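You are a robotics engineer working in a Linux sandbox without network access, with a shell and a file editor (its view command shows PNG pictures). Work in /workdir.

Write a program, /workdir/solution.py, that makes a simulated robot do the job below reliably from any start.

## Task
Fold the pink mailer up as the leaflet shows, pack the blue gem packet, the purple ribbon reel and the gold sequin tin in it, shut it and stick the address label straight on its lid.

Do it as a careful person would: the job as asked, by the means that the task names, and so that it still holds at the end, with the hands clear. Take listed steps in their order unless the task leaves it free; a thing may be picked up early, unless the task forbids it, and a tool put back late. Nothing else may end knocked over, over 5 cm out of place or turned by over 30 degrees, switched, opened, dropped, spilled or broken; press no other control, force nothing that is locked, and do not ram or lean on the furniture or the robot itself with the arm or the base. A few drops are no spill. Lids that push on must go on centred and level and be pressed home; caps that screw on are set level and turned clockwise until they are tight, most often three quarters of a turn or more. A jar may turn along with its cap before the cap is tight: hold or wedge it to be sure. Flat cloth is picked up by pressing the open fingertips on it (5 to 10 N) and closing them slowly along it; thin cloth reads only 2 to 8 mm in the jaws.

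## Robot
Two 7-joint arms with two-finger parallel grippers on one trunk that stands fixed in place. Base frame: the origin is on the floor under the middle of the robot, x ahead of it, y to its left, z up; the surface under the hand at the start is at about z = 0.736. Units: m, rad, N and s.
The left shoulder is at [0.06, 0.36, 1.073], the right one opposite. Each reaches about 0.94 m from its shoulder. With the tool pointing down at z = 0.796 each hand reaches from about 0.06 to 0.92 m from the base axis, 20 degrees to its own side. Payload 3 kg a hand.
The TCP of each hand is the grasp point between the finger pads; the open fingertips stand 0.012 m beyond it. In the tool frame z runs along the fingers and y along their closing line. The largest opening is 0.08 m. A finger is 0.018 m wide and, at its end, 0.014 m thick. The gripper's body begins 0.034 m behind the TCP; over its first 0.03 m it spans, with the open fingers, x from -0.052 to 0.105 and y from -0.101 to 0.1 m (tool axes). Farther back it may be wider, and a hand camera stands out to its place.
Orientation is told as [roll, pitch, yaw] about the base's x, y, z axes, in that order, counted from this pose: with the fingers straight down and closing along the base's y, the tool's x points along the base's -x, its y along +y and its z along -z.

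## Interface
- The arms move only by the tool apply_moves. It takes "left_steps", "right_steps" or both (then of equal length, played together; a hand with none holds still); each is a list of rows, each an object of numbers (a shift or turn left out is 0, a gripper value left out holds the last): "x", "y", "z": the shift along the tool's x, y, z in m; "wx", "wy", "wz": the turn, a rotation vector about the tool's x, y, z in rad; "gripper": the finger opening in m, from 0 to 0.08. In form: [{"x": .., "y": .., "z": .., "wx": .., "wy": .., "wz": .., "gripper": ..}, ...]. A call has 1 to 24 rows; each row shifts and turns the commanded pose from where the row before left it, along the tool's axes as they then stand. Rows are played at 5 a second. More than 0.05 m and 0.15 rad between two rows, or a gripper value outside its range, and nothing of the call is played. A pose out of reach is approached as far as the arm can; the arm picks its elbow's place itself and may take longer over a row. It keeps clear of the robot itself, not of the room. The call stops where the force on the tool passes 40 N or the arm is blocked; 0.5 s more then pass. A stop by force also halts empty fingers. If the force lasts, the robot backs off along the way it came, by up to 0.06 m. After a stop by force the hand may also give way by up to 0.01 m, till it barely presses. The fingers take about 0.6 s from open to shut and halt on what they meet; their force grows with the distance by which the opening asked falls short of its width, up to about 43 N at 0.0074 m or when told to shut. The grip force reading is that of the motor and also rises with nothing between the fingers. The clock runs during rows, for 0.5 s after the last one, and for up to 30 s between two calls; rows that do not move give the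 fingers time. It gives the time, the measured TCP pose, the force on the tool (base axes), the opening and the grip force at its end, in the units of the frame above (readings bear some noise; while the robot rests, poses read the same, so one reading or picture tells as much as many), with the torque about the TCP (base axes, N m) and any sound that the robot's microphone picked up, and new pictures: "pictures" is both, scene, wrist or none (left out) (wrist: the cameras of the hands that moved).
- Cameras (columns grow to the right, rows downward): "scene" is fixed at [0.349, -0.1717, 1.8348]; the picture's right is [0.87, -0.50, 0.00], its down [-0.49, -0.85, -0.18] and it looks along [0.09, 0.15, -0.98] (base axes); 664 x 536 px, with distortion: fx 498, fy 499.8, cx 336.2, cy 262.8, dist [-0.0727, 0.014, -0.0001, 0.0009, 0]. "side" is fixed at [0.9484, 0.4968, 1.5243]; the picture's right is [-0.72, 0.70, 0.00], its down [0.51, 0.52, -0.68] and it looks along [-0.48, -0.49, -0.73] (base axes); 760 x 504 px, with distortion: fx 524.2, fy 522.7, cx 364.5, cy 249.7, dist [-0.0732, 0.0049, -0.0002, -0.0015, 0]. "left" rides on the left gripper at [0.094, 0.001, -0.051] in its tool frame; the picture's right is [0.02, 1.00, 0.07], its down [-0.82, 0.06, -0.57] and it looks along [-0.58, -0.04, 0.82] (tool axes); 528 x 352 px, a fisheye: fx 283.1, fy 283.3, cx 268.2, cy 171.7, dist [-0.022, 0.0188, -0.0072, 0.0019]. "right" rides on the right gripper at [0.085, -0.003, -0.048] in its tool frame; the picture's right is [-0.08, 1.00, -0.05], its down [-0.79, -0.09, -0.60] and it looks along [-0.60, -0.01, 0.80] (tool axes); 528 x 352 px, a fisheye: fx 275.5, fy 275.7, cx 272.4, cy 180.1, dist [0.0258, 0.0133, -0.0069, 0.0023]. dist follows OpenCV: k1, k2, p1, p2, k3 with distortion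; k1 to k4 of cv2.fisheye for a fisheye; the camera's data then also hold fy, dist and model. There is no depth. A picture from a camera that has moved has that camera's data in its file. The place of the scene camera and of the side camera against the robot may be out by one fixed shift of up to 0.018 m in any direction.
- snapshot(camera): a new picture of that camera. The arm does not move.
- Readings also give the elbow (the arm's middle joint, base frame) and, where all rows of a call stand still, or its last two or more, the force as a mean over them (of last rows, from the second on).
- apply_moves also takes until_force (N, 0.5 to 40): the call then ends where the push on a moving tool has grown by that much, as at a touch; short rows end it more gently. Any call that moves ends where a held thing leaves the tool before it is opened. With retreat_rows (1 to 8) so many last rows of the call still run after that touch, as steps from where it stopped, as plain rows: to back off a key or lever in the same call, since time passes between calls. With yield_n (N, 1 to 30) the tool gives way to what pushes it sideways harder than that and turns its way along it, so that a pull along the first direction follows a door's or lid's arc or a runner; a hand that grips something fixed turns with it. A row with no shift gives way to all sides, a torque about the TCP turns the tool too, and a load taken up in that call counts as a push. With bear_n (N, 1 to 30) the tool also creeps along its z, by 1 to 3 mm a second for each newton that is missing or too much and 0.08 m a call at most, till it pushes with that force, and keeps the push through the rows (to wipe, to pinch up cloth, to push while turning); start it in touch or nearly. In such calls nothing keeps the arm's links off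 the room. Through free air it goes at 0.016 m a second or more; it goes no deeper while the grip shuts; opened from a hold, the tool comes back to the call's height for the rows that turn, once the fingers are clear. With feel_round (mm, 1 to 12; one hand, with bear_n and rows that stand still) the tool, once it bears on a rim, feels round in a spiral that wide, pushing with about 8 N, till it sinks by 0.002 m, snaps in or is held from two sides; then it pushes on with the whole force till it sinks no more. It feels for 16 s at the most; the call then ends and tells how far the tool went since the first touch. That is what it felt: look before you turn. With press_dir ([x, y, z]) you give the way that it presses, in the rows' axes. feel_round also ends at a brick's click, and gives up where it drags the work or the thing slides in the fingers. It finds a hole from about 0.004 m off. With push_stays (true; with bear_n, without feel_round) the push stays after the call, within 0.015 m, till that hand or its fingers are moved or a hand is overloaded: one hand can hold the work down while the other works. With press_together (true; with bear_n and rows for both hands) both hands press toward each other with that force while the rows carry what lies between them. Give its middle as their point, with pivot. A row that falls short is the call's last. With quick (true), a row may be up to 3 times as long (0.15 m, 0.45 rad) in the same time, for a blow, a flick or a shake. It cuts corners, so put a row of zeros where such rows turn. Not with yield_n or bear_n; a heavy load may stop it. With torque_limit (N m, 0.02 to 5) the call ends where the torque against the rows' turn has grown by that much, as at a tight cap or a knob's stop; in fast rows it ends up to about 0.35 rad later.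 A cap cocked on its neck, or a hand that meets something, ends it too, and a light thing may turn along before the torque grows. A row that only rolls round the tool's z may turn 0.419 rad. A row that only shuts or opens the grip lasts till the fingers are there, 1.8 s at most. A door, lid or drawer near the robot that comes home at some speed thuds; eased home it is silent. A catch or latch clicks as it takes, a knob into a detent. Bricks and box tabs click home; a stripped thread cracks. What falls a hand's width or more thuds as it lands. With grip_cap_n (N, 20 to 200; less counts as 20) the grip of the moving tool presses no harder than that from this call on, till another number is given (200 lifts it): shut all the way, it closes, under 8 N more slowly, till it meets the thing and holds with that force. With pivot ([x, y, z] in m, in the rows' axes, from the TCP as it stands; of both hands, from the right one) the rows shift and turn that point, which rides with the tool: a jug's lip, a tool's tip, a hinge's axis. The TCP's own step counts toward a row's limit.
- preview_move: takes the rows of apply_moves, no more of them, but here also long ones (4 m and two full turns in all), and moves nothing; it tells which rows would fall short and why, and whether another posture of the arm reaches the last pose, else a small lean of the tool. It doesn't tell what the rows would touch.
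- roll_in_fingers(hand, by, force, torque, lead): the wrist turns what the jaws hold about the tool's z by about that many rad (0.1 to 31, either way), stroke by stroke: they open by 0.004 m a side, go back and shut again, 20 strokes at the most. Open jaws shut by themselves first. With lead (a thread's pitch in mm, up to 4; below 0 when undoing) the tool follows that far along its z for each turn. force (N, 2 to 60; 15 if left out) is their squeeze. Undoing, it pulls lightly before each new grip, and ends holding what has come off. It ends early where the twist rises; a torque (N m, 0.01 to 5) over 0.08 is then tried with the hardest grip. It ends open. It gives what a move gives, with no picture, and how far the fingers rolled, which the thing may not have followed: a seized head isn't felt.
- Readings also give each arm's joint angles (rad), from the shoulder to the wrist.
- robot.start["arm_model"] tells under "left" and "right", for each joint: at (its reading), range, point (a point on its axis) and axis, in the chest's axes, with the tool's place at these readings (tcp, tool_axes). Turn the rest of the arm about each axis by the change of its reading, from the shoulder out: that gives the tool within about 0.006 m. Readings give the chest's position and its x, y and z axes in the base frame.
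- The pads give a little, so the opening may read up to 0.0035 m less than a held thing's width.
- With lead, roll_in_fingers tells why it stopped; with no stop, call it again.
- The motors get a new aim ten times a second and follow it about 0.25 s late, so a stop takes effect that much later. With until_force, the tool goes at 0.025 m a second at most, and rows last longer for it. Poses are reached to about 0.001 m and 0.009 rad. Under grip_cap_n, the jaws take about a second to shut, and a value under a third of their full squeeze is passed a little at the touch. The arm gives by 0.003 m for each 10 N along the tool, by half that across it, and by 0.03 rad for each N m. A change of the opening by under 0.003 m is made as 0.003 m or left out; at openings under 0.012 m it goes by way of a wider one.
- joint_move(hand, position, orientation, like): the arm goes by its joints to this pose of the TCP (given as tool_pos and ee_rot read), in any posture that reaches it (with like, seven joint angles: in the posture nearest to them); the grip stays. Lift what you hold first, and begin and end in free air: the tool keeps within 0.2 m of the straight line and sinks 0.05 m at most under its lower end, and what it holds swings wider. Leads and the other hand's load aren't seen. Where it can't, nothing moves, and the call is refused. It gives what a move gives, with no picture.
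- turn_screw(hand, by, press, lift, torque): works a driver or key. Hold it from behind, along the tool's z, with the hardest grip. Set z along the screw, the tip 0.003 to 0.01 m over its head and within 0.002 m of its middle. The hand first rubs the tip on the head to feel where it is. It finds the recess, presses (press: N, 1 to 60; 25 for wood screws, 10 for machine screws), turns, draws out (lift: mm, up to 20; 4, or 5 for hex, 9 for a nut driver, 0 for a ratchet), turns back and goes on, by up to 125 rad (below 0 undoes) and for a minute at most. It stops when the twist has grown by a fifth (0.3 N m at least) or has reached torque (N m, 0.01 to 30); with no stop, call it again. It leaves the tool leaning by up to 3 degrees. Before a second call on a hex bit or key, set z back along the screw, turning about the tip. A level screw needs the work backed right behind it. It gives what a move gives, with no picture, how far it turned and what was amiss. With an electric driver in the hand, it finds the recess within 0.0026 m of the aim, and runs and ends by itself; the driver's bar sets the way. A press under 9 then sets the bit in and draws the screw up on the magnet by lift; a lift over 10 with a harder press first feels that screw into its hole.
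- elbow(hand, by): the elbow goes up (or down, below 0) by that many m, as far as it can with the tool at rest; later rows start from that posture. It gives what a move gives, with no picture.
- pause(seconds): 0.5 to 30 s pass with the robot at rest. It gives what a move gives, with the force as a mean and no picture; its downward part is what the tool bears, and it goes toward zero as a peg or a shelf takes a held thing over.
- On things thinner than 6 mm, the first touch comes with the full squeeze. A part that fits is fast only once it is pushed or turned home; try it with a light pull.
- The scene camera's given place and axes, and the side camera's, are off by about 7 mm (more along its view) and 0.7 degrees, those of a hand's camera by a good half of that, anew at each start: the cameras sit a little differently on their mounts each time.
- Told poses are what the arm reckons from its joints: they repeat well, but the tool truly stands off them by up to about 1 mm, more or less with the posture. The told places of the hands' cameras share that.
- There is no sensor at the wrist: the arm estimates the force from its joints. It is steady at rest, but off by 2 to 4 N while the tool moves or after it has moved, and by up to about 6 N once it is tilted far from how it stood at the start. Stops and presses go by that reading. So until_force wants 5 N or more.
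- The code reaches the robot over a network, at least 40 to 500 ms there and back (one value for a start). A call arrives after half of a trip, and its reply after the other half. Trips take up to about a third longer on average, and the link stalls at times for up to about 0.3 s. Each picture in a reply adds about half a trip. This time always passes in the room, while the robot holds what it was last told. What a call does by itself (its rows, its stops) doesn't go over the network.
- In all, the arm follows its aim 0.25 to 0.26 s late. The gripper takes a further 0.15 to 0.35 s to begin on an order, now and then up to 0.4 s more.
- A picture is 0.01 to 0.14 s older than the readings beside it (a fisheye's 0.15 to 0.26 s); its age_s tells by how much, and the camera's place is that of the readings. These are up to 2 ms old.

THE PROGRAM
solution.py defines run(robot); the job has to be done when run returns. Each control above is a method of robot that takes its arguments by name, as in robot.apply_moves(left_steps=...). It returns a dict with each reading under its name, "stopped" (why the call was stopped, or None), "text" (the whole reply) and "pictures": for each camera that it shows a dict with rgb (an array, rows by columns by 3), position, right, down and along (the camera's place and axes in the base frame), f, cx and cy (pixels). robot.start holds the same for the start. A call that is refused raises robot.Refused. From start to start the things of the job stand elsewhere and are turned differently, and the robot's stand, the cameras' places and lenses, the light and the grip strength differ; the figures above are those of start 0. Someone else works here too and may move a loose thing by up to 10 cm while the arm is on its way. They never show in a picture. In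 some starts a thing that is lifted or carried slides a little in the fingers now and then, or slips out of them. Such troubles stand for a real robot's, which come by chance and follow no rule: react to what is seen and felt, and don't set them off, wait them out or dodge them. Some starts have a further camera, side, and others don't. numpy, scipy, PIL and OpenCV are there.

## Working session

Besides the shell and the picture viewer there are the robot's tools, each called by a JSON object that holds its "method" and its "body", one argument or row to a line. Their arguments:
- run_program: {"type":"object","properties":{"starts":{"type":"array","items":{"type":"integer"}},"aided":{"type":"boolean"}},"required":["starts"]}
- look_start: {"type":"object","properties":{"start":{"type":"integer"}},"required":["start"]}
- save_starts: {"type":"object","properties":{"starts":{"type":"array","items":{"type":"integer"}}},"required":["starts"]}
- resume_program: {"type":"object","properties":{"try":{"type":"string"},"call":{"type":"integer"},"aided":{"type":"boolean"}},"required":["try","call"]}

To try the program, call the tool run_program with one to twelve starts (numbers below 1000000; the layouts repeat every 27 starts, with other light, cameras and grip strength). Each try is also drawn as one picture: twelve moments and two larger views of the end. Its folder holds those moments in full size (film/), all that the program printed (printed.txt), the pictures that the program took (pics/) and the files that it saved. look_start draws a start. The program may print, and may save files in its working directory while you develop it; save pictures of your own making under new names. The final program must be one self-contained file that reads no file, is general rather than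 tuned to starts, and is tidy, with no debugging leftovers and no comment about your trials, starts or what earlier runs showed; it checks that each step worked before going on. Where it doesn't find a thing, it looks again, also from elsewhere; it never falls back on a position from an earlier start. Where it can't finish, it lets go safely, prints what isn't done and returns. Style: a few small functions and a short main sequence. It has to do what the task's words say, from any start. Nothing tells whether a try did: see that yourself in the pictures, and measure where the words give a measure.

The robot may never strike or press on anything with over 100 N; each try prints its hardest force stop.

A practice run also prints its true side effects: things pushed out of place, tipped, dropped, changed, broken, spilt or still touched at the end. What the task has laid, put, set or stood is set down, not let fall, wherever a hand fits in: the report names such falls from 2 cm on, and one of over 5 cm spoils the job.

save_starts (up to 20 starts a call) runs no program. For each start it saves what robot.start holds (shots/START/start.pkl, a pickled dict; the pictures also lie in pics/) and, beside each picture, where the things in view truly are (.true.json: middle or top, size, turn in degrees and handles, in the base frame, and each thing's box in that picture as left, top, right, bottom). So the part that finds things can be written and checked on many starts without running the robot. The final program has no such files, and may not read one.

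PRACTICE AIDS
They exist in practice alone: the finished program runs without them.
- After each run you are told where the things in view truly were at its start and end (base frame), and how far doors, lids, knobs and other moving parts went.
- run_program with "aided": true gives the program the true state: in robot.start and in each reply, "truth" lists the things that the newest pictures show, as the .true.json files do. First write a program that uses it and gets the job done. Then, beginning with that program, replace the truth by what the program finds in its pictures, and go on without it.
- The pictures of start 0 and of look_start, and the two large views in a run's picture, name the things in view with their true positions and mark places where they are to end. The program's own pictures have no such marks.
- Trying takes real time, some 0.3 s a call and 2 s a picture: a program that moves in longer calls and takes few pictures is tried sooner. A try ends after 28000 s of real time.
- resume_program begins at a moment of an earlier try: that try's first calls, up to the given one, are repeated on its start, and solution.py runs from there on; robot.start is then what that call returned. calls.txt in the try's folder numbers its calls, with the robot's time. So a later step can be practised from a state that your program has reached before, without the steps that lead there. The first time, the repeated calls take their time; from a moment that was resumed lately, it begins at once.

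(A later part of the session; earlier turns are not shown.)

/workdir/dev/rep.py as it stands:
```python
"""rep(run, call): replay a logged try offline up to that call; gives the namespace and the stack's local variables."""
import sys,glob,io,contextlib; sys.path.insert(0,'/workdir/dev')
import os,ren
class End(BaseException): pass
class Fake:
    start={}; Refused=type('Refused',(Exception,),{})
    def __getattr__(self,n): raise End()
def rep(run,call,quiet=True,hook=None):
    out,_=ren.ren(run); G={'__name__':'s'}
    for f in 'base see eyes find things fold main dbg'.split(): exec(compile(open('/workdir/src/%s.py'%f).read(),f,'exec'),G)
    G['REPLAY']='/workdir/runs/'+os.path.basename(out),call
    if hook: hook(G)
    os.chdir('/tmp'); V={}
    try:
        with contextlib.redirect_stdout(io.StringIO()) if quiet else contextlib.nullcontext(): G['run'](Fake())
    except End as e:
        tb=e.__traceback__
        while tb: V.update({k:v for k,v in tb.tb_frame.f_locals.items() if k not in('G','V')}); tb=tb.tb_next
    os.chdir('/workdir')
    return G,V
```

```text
truly, at the start (base frame, m): pink mailer middle [0.438, -0.034, 0.741], turned -84.0 degrees; blue gem packet middle [0.604, 0.204, 0.747], turned 30.0 degrees; pink mailer inside top [0.442, -0.033, 0.742], turned -84.0 degrees; purple ribbon reel middle [0.398, 0.264, 0.747], turned 171.0 degrees; gold sequin tin middle [0.451, -0.362, 0.747], turned 91.0 degrees; address label middle [0.584, -0.309, 0.814], turned -120.0 degrees; pink mailer right inner wall middle [0.458, -0.219, 0.741], turned to -0.0 degrees (shut 90.0, open 0.0); pink mailer right wall top middle [0.454, -0.186, 0.741], turned to -0.0 degrees (shut 90.0, open 0.0); pink mailer right back ear middle [0.53, -0.132, 0.741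], turned to 0.0 degrees (shut 90.0, open 0.0); pink mailer right outer wall middle [0.451, -0.152, 0.741], turned to -0.0 degrees (shut 90.0, open 0.0); label feeder middle [0.626, -0.333, 0.777], turned -120.0 degrees; pink mailer left back ear middle [0.507, 0.082, 0.741], turned to 0.0 degrees (shut 90.0, open 0.0); pink mailer left inner wall middle [0.418, 0.151, 0.741], turned to -0.0 degrees (shut 90.0, open 0.0); pink mailer left wall top middle [0.422, 0.118, 0.741], turned to -0.0 degrees (shut 90.0, open 0.0); pink mailer right lid wing middle [0.61, -0.115, 0.741], turned to 0.0 degrees (shut 90.0, open 0.0); pink mailer left outer wall middle [0.425, 0.084, 0.741], turned to -0.0 degrees (shut 90.0, open 0.0)
truly, at the end (base frame, m): pink mailer middle [0.46, 0.097, 0.741], turned -91.0 degrees; blue gem packet middle [0.463, 0.069, 0.75], turned -1.0 degrees; pink mailer inside top [0.464, 0.097, 0.742], turned -91.0 degrees; purple ribbon reel middle [0.458, 0.125, 0.75], turned -166.0 degrees; gold sequin tin middle [0.458, 0.071, 0.765], turned 90.0 degrees; address label middle [0.461, 0.077, 0.801], turned -91.0 degrees; label feeder middle [0.626, -0.333, 0.777], turned -120.0 degrees; pink mailer left wall top middle [0.461, 0.182, 0.802], turned to 90.3 degrees (shut 90.0, open 0.0); pink mailer left outer wall middle [0.461, 0.185, 0.771], turned to 89.5 degrees (shut 90.0, open 0.0); pink mailer left back ear middle [0.49, 0.181, 0.769], turned to 89.5 degrees (shut 90.0, open 0.0); pink mailer left lid wing middle [0.463, 0.173, 0.777], turned to 93.1 degrees (shut 90.0, open 0.0); pink mailer left inner wall middle [0.461, 0.178, 0.772], turned to 89.0 degrees (shut 90.0, open 0.0); pink mailer left front ear middle [0.432, 0.182, 0.77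], turned to 89.4 degrees (shut 90.0, open 0.0); pink mailer lid middle [0.46, 0.097, 0.799], turned to 91.5 degrees (shut 90.0, open 0.0); pink mailer right wall top middle [0.459, 0.012, 0.802], turned to 89.0 degrees (shut 90.0, open 0.0); pink mailer back wall middle [0.511, 0.096, 0.771], turned to 91.1 degrees (shut 90.0, open 0.0)
truly, parts that move: pink mailer right inner wall turns from 90 (shut) to 0 (open) degrees: -0 at the start, -0 to 139 on the way, 90.3 at the end; pink mailer right wall top turns from 90 (shut) to 0 (open) degrees: -0 at the start, -2.3 to 90.3 on the way, 89 at the end; pink mailer right back ear turns from 90 (shut) to 0 (open) degrees: 0 at the start, 0 to 148.5 on the way, 89.5 at the end; pink mailer right outer wall turns from 90 (shut) to 0 (open) degrees: -0 at the start, -0 to 90.5 on the way, 89.5 at the end; pink mailer left back ear turns from 90 (shut) to 0 (open) degrees: 0 at the start, -0.1 to 149.1 on the way, 89.5 at the end; pink mailer left inner wall turns from 90 (shut) to 0 (open) degrees: -0 at the start, -0.1 to 140.9 on the way, 89 at the end; pink mailer left wall top turns from 90 (shut) to 0 (open) degrees: -0 at the start, -2.3 to 91.9 on the way, 90.3 at the end; pink mailer right lid wing turns from 90 (shut) to 0 (open) degrees: 0 at the start, -0.1 to 156.5 on the way, 93 at the end

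# survey @0: 
# room @28: goal[0.45 0.09]|ribbon reel w51.6|>[0.43 0.42]|down3.2|gem packet w45.6|>[0.61 0.4 ]|down3.4|drag-15-6 1.3 1.4|
# F @93: pry-0.2 e0 F=16|[!104 stopped in row 5 (left hand): F 40 N] pry-0.2 e2 F=40| F=15|fold F=147 lfe=-27 rfe=-27 22N|> F=91 rfe=-52|
# ears r @121: pry-0.2 e0 rfe=-28 rbe=25|pry-0.2 e2 rbe=48| rbe=21|fold rbe=148 3N|> rbe=88|sweep F=85 rfe=148|> rfe=88|
# ears l @153: pry-0.2 e0 lbe=25|pry-0.2 e2 lbe=49| lbe=21|fold lbe=149 4N|> lbe=89|sweep lfe=152|> lfe=90|
# B @185: pry-0.2 e1 rt=14 ri=15|pry-0.2 e1 ri=32| rt=1 ri=12|up B=54 11N|hold B=84|trim-3|
# side r @223: fold ro=6 rt=11 ri=131 3N|> B=89 ri=72|trim3|<239 -1,1,0.0>up w3.0 ro=0 rt=-2 ri=21 8N|rest ro=47 ri=45|
# roll r @250: in lbe=93 ro=89 rt=5 ri=90|down g31 rt=10 ri=139 5N|[!258 left tool] [!261 left tool] [!262 left tool] [!269 left tool] z19.3 lbe=89 rt=68 ri=106|[!281 heard: click] z17.5 rt=87 ri=93|anchor|
# side l @297: pry-0.4 e2 lt=14 li=15|pry-0.4 e2 li=32| lt=1 li=12|fold lt=11 li=131 4N|> li=72|up w3.0 lo=84 lt=-2 li=21 5N|rest lo=47 li=44|
# roll l @328: in lo=89 lt=5 li=90|down g30 lt=9 li=140 3N|[!336 left tool] [!343 left tool] z19.4 lt=70 li=106|[!352 heard: click] z17.2 lt=92 li=88|anchor F=89|
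# gem @378: gem packet w45.6|down1.8|<407 -2,1,0.3>
# rib @407: ribbon reel w51.8|down1.5|
# seq @436: sequin tin w42.9|down6.3|
# wing l @466: <472 -2,1,0.2>wing lid=-7 lw=157|> lw=93|<482 -2,2,0.6>
# wing r @487: wing rw=156|> rw=93|
# tuck @503: bent lid=-16 tuck=81|> lid=-3 tuck=47|[!510 right hand short: row 4 (row 4: the arm would meet the other arm; short by 0.013] <514 -1,2,-1.0>
# shut @514: over tuck=86| lid=17 tuck=114| lid=28 7N| lid=58 10N| lid=80 tuck=99 14N|[!522 left tool] press lid=91 tuck=88|press|<529 -2,1,-0.1><533 -2,1,-0.2>
# label @533: w0.30|pin0.5|
END [0.46, 0.097, 0.741] -91.0 ('cket', [28, 3, 9], 0) ('reel', [-28, -2, 9], 0) (' tin', [26, -2, 24], 0) ('abel', [20, 1, 60], 3) 0.0 lw=93

start 51: the program ran to its end; ended at 646 s after 286 calls; force stops 3, the hardest at 44 N; side effects: none; picture: runs/091_start51/film.png
truly, at the start (base frame, m): pink mailer middle [0.497, -0.116, 0.749], turned -131.0 degrees; blue gem packet middle [0.442, 0.131, 0.755], turned -132.0 degrees; pink mailer inside top [0.5, -0.118, 0.75], turned -131.0 degrees; purple ribbon reel middle [0.458, 0.242, 0.755], turned -147.0 degrees; gold sequin tin middle [0.389, -0.376, 0.756], turned 8.0 degrees; address label middle [0.518, -0.456, 0.822], turned -111.0 degrees; pink mailer right inner wall middle [0.375, -0.256, 0.749], turned to -0.0 degrees (shut 90.0, open 0.0); pink mailer right back ear middle [0.487, -0.25, 0.749], turned to 0.0 degrees (shut 90.0, open 0.0); pink mailer right wall top middle [0.397, -0.231, 0.749], turned to -0.0 degrees (shut 90.0, open 0.0); pink mailer right outer wall middle [0.419, -0.206, 0.749], turned to -0.0 degrees (shut 90.0, open 0.0); pink mailer right lid wing middle [0.555, -0.297, 0.749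], turned to 0.0 degrees (shut 90.0, open 0.0); pink mailer left inner wall middle [0.619, 0.024, 0.749], turned to -0.0 degrees (shut 90.0, open 0.0); label feeder middle [0.563, -0.474, 0.785], turned -111.0 degrees; pink mailer left wall top middle [0.597, 0.0, 0.749], turned to -0.0 degrees (shut 90.0, open 0.0); pink mailer right front ear middle [0.366, -0.144, 0.749], turned to -0.0 degrees (shut 90.0, open 0.0); pink mailer back wall middle [0.559, -0.17, 0.749], turned to -0.0 degrees (shut 90.0, open 0.0)
truly, at the end (base frame, m): pink mailer middle [0.476, 0.098, 0.784], turned -100.0 degrees; blue gem packet middle [0.642, 0.326, 0.755], turned -105.0 degrees; pink mailer inside top [0.48, 0.097, 0.782], turned -100.0 degrees; purple ribbon reel middle [0.46, 0.38, 0.755], turned -128.0 degrees; gold sequin tin middle [0.389, -0.376, 0.756], turned 8.0 degrees; address label middle [0.518, -0.456, 0.822], turned -111.0 degrees; pink mailer left inner wall middle [0.507, 0.281, 0.784], turned to 0.2 degrees (shut 90.0, open 0.0); pink mailer left wall top middle [0.502, 0.248, 0.784], turned to -0.2 degrees (shut 90.0, open 0.0); pink mailer left front ear middle [0.488, 0.182, 0.827], turned to 89.3 degrees (shut 90.0, open 0.0); pink mailer left outer wall middle [0.496, 0.215, 0.784], turned to 0.1 degrees (shut 90.0, open 0.0); pink mailer right inner wall middle [0.503, -0.035, 0.837], turned to 70.4 degrees (shut 90.0, open 0.0); label feeder middle [0.563, -0.474, 0.785], turned -111.0 degrees; pink mailer right wall top middle [0.482, -0.041, 0.815], turned to 1.5 degrees (shut 90.0, open 0.0); pink mailer left back ear middle [0.556, 0.171, 0.772], turned to 88.9 degrees (shut 90.0, open 0.0); pink mailer front wall middle [0.457, 0.101, 0.842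], turned to 86.7 degrees (shut 90.0, open 0.0); pink mailer right outer wall middle [0.471, -0.014, 0.799], turned to 42.3 degrees (shut 90.0, open 0.0)
truly, parts that move: pink mailer right inner wall turns from 90 (shut) to 0 (open) degrees: -0 at the start, -0 to 132.8 on the way, 70.4 at the end; pink mailer right back ear turns from 90 (shut) to 0 (open) degrees: 0 at the start, -0.1 to 148.4 on the way, 86.7 at the end; pink mailer right wall top turns from 90 (shut) to 0 (open) degrees: -0 at the start, -1.9 to 14.3 on the way, 1.5 at the end; pink mailer right outer wall turns from 90 (shut) to 0 (open) degrees: -0 at the start, -0 to 77.1 on the way, 42.3 at the end; pink mailer right lid wing turns from 90 (shut) to 0 (open) degrees: 0 at the start, 0 to 1.6 on the way, 1.6 at the end; pink mailer left inner wall turns from 90 (shut) to 0 (open) degrees: -0 at the start, -0 to 0.3 on the way, 0.2 at the end; pink mailer left wall top turns from 90 (shut) to 0 (open) degrees: -0 at the start, -0.2 to 0.3 on the way, -0.2 at the end; pink mailer right front ear turns from 90 (shut) to 0 (open) degrees: -0 at the start, -52.3 to 149.8 on the way, 87.5 at the end

# survey @0: 
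# room @30: goal[0.46  0.045]|ribbon reel w51.5|>[0.46 0.38]|down2.2|gem packet w43.4|>[0.64 0.32]|down3.1|drag-19+41 1.5 2.0|
# F @100: pry0.0 e0 F=20|pry0.0 e2 F=45| F=19|fold F=148 lfe=-30 rfe=-30 16N|> F=91|
# ears r @127: pry0.1 e0 rbe=25|pry0.1 e1 rbe=49| rbe=21|fold rbe=148 3N|> rbe=88|sweep F=85 rfe=150|> rfe=89|
# ears l @157: pry-0.2 e0 lbe=26|pry-0.2 e1 lbe=49| lbe=21|fold lbe=149 2N|> lbe=89|sweep lfe=150|> lfe=90|
# B @187: pry-0.2 e1 rt=14 ri=15|pry-0.2 e1 ri=34| rt=1 ri=13|up B=55 8N|hold B=84|trim-3|
# side r @226: fold ro=7 rt=11 ri=133 2N|> B=88 ri=72|share0.62 <236 -7,-0,0.2>[!239 stopped in row 24 (right hand): F 43 N] up w2.9 lbe=119 lw=6 ro=65 rt=-1 ri=38 2N|rest B=70 lbe=124 ro=29 ri=64|share0.14 share0.38 share0.61 <255 7,-2,0.2 ri54/64><258 2,-1,0.3>up w3.9 lbe=130 ro=75 ri=35 11N|rest B=47 ro=41 ri=55|share0.42 share0.58 <271 26,-2,1.0 ro60/41>
# roll r @271: in rbe=100 ro=73 rt=5 ri=105|[!277 stopped in row 10 (right hand): F 43 N] [!279 stopped in row 24 (right hand): F 44 N] Not done: folding the mailer, packing it, shutting it, labelling it; stopped in row 24 (right hand): the force on the tool passed its limit at 44 N (the readings are from after the stop); the commanded pose is now the measured one.

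END [0.476, 0.098, 0.784] -100.0 ('cket', [-253, 124, -29], 0) ('reel', [-275, -65, -29], 0) (' tin', [482, -3, -28], 0) ('abel', [538, 138, 38], 0) -11.0 F=87 B=41 lid=-1 tuck=0 lo=0 lt=-0 li=0 lw=6 rbe=87 ro=42 rt=2 ri=70 rw=2
```

```bash
cd /workdir
cat dev/lg.py dev/w9.py dev/w10.py; python3 dev/lg.py 091_start28 21 30
```

```text
"""lg.py run a b : calls a..b of a run in the mailer frame"""
import sys,glob; sys.path.insert(0,'/workdir/dev')
from arm import *
from lib import *
exec(open('/workdir/dev/dbg.py').read())
L=load(glob.glob('/workdir/runs/%s*/log.txt'%sys.argv[1])[0]); m=None
for i,(n,kw,r) in enumerate(L):
    m=([t for t in r.get('truth') or [] if t['name']=='pink mailer']+[m])[0]
    if i==0: z=m['foot_top_z'][0]+.0003
    if not int(sys.argv[2])<=i<=int(sys.argv[3]) or 'left_tool_pos' not in r: continue
    M=turn(Z,m['yaw']); O=np.array(m['centre'][:2]+[z]); s=''
    for h in HANDS:
        if h+'_steps' in kw or len(sys.argv)>4:
            R=Rot.from_euler('xyz',r[h+'_ee_rot']).as_matrix()@DOWN
            s+=' %s(%.0f %.0f %.1f)F(%.0f %.0f %.0f)g%.0f'%(h[0],*(M.T@(r[h+'_tool_pos']+R[:,2]*.012-O)*1000),*(M.T@r[h+'_ft_force']),r[h+'_gripper_width']*1000)
    g=gap({h:np.array(r[h+'_joint angles']) for h in HANDS},{h:r[h+'_gripper_width'] for h in HANDS})
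    print(i,'%.0fs'%r['time'],s,'gap%.0f'%(g[0]*1000) if g[0]<.03 else '',tr(r).split('M')[0],'M%.0f,%.0f,%.0f'%(O[0]*1000,O[1]*1000,m['yaw']),note(r)[:50])
import sys,pickle; sys.path.insert(0,'/workdir/dev')
from rep import *
import numpy as np
run=sys.argv[1]; rec=[]
def hook(G):
    s0,l0=G['search'],G['Mailer'].locate
    def search(shots,state,creases,reach):
        T=G['TRUE']; t=T['pink mailer']; e=shots[0].eyes
        rec.append(dict(n=e.a.robot.n,gain=dict(e.gain),mount=dict(e.mount),shots=[(s.hand,s.told,s.pose) for s in shots],O=state[0].O,M=state[0].M,angles=dict(state[1]),bent=creases,reach=reach,
            true={n:T[k]['now'] for k,(s,n) in G['SHORT'].items() if k in T},tc=t['centre'],ty=t['yaw']))
        return s0(shots,state,creases,reach)
    def locate(self,*h,**k):
        f=l0(self,*h,**k); r=rec[-1]; r['loose']=set(self.loose); r['est']=dict(self.angles)
        if 'right outer' in k.get('bent',()): print(run,r['n'],'share %.2f'%G['SHARE'][0],*['%s %.1f/%.1f'%(c,self.angles[c],r['true'][c]) for c in('back','right outer','right inner')],np.round(f.local(r['tc'])[:2],1),file=sys.stderr)
        return f
    G['search']=search; G['Mailer'].locate=locate
try: rep(run,int(sys.argv[2]),hook=hook)
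except BaseException as e: print(run,repr(e))
pickle.dump(rec,open('/workdir/p/%s.pkl'%run,'wb'))
"""offline test of search+fit on pickled locate calls; also with the NEXT step's expectation (a failed step)"""
import sys,pickle,glob,types,numpy as np
G={}
for f in 'base see'.split():
    s=open('/workdir/src/%s.py'%f).read()
    if len(sys.argv)>1: s=s.replace('- 0.3 * sum','- %s * sum'%sys.argv[1])
    exec(s,G)
bad=[];miss=[];n=k=0
for f in sorted(glob.glob('/workdir/p/086_*.pkl')):
    R=pickle.load(open(f,'rb'))
    for r,nx in zip(R,R[1:]+[None]):
        if ('79' in f or '62' in f) and r['n']>240 or r['n']<90: continue
        e=types.SimpleNamespace(gain=r['gain'],mount=r['mount']); shots=[G['Shot'](e,h,t,p,80) for h,t,p in r['shots']]
        def loc(ang,bent,loose):
            st=G['search'](shots,(G['Frame'](r['O'],r['M']),ang),bent,r['reach'])
            return G['fit'](shots,st,{c:6 if c in bent else 2.5 for c in sorted(set(loose)|set(bent))})
        if r['bent']:
            (fr,a),sh=loc(r['angles'],r['bent'],r.get('loose',())); n+=1
            if sh<.6 or any(abs(a[c]-r['true'][c])>10 for c in r['bent']): bad.append('%s@%d %.2f '%(f[-6:-4],r['n'],sh)+' '.join('%.0f/%.0f'%(a[c],r['true'][c]) for c in r['bent']))
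        if nx and nx['bent'] and 'est' in r and nx['bent']!=r['bent'] and f[-6:-4] in('77','48','41'):
            (fr,a),sh=loc(dict(r['est'],**{c:nx['angles'][c] for c in nx['bent']}),nx['bent'],r['loose']); k+=1
            if any(abs(a[c]-r['est'][c])>12 for c in nx['bent']): miss.append('%s@%d %.2f %s '%(f[-6:-4],r['n'],sh,nx['bent'][0])+' '.join('%.0f/%.0f'%(a[c],r['est'][c]) for c in nx['bent']))
print(sys.argv[1:],n,bad,k,miss)
21 36s  r(1 -1 202.9)F(0 -1 -0)g80    M533,42,-125 
22 38s  l(-270 -204 282.5)F(1 0 -2)g80 r(272 174 284.2)F(0 -1 1)g80    M533,42,-125 
23 41s  r(258 -35 202.5)F(1 2 1)g80    M533,42,-125 
24 42s     M533,42,-125 
26 46s  r(324 -31 182.9)F(2 1 1)g80    M533,42,-125 the right forearm leant on something, up to 118 N 
27 50s  l(-268 -203 282.7)F(-1 -1 -2)g80    M533,42,-125 hardest press of base, trunk or arm so far: 69 N
28 52s  r(323 -31 182.9)F(2 -0 0)g80    M533,42,-125 hardest press of base, trunk or arm so far: 69 N
29 53s  l(-268 -203 282.7)F(-1 -1 -2)g80    M533,42,-125 hardest press of base, trunk or arm so far: 69 N
30 54s  r(324 -31 195.8)F(2 2 -0)g80    M533,42,-125 the right forearm leant on something, up to 57 N |
```

View /workdir/runs/091_start28/film.png

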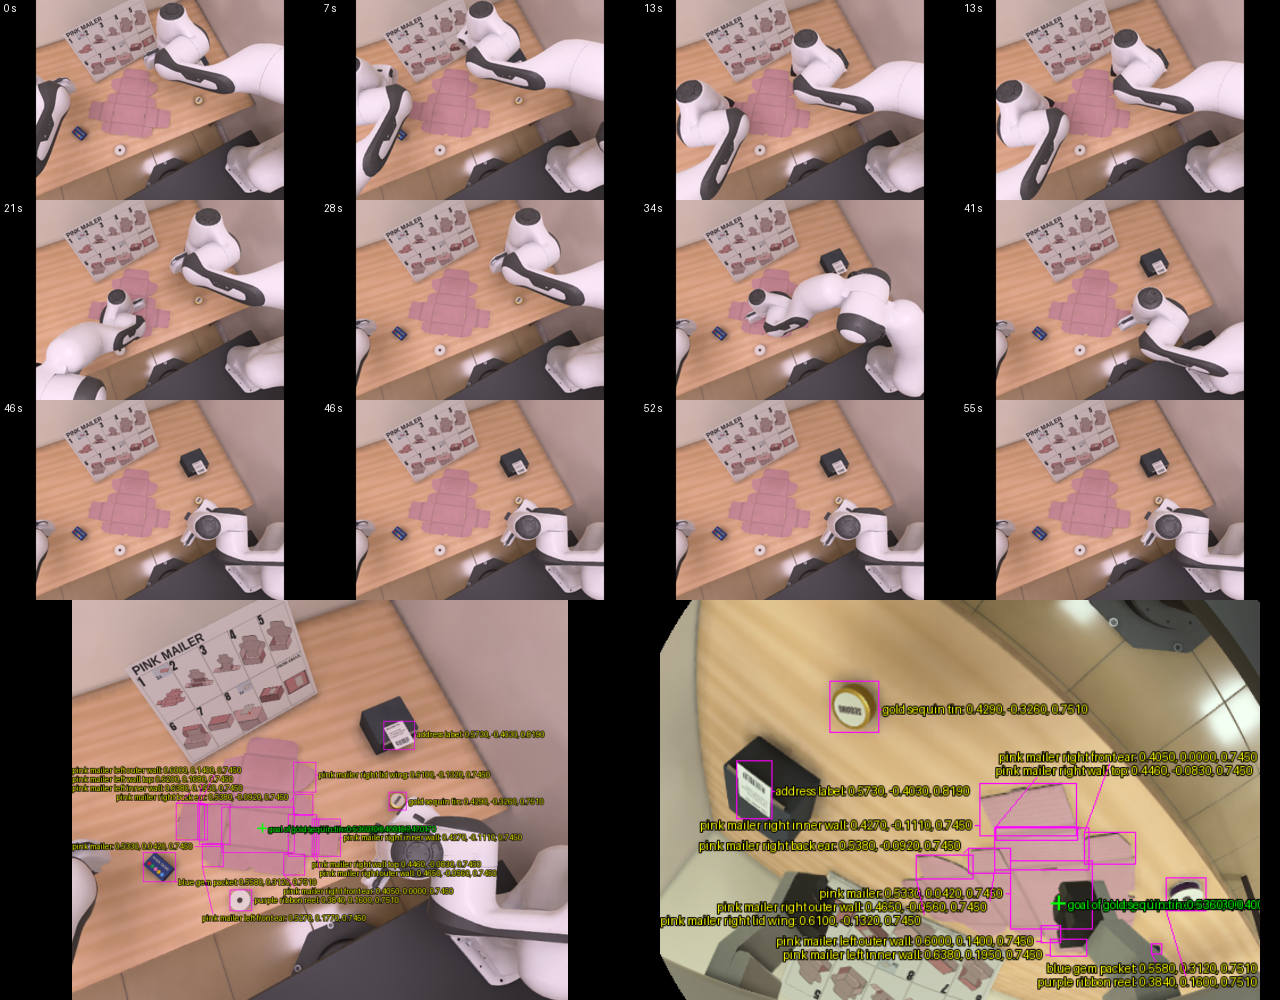

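```bash
cd /workdir && wc -l src/*.py && cat mk && ls dev runs 2>/dev/null | head -80
```

```text
  254 src/base.py
  113 src/dbg.py
   31 src/e1.py
   14 src/e2.py
   28 src/e3.py
   15 src/e4.py
   24 src/e5.py
   82 src/eyes.py
   88 src/find.py
  317 src/fold.py
   88 src/main.py
    5 src/pv.py
    2 src/r.py
  231 src/see.py
   31 src/stub.py
   35 src/t1.py
    5 src/t2.py
   31 src/t3.py
  273 src/things.py
   63 src/true.py
 1730 total
#!/bin/bash
# mk [extra]: debug build -> solution.py ; mk stub -> /tmp/mocksol.py ; mk replay RUN CALL ; mk final
cd /workdir/src; MAIN="base.py see.py eyes.py find.py things.py fold.py main.py"
case "$1" in
stub) cat $MAIN dbg.py stub.py > /tmp/mocksol.py; exit;;
replay) python3 ../dev/ren.py $2 >/dev/null; (cat $MAIN dbg.py; echo "REPLAY = '$(ls -d /workdir/runs/$2* | head -1)', $3") > ../solution.py;;
final) cat $MAIN | sed -E '/^ *[DS]\(a[,)]/d; s/; D\(a[,)].*$//' > ../solution.py;;
*) cat $MAIN dbg.py $(for f in "$@"; do echo $f.py; done) > ../solution.py;;
esac
python3 -m py_compile ../solution.py
dev:
a.py
arm.py
box.py
data.py
dbg.py
defl.py
e1.py
e10.py
e11.py
e12.py
e13.py
e14.py
e15.py
e16.py
e17.py
e18.py
e19.py
e2.py
e20.py
e21.py
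e3.py
e4.py
e5.py
e6.py
e7.py
e8.py
e9.py
edge.py
fold.py
geo.py
gp.py
gr.py
grid
it.py
labik.py
lb.py
lg.py
lib.py
lid.py
lk.py
mk
mock.py
mont.py
offline.py
prim.py
ren.py
rep.py
res
s1.py
s2.py
sh.py
sheet.py
srch.py
sub.py
tools.py
v1.py
v2.py
v2lib.py
v3.py
v4.py
w1.py
w10.py
w2.py
w3.py
w4.py
w5.py
w9.py

runs:
003_start4
004_start4
005_start4
006_start4
007_start4
008_start4
009_start4
010_start4
011_start4
012_start4
```

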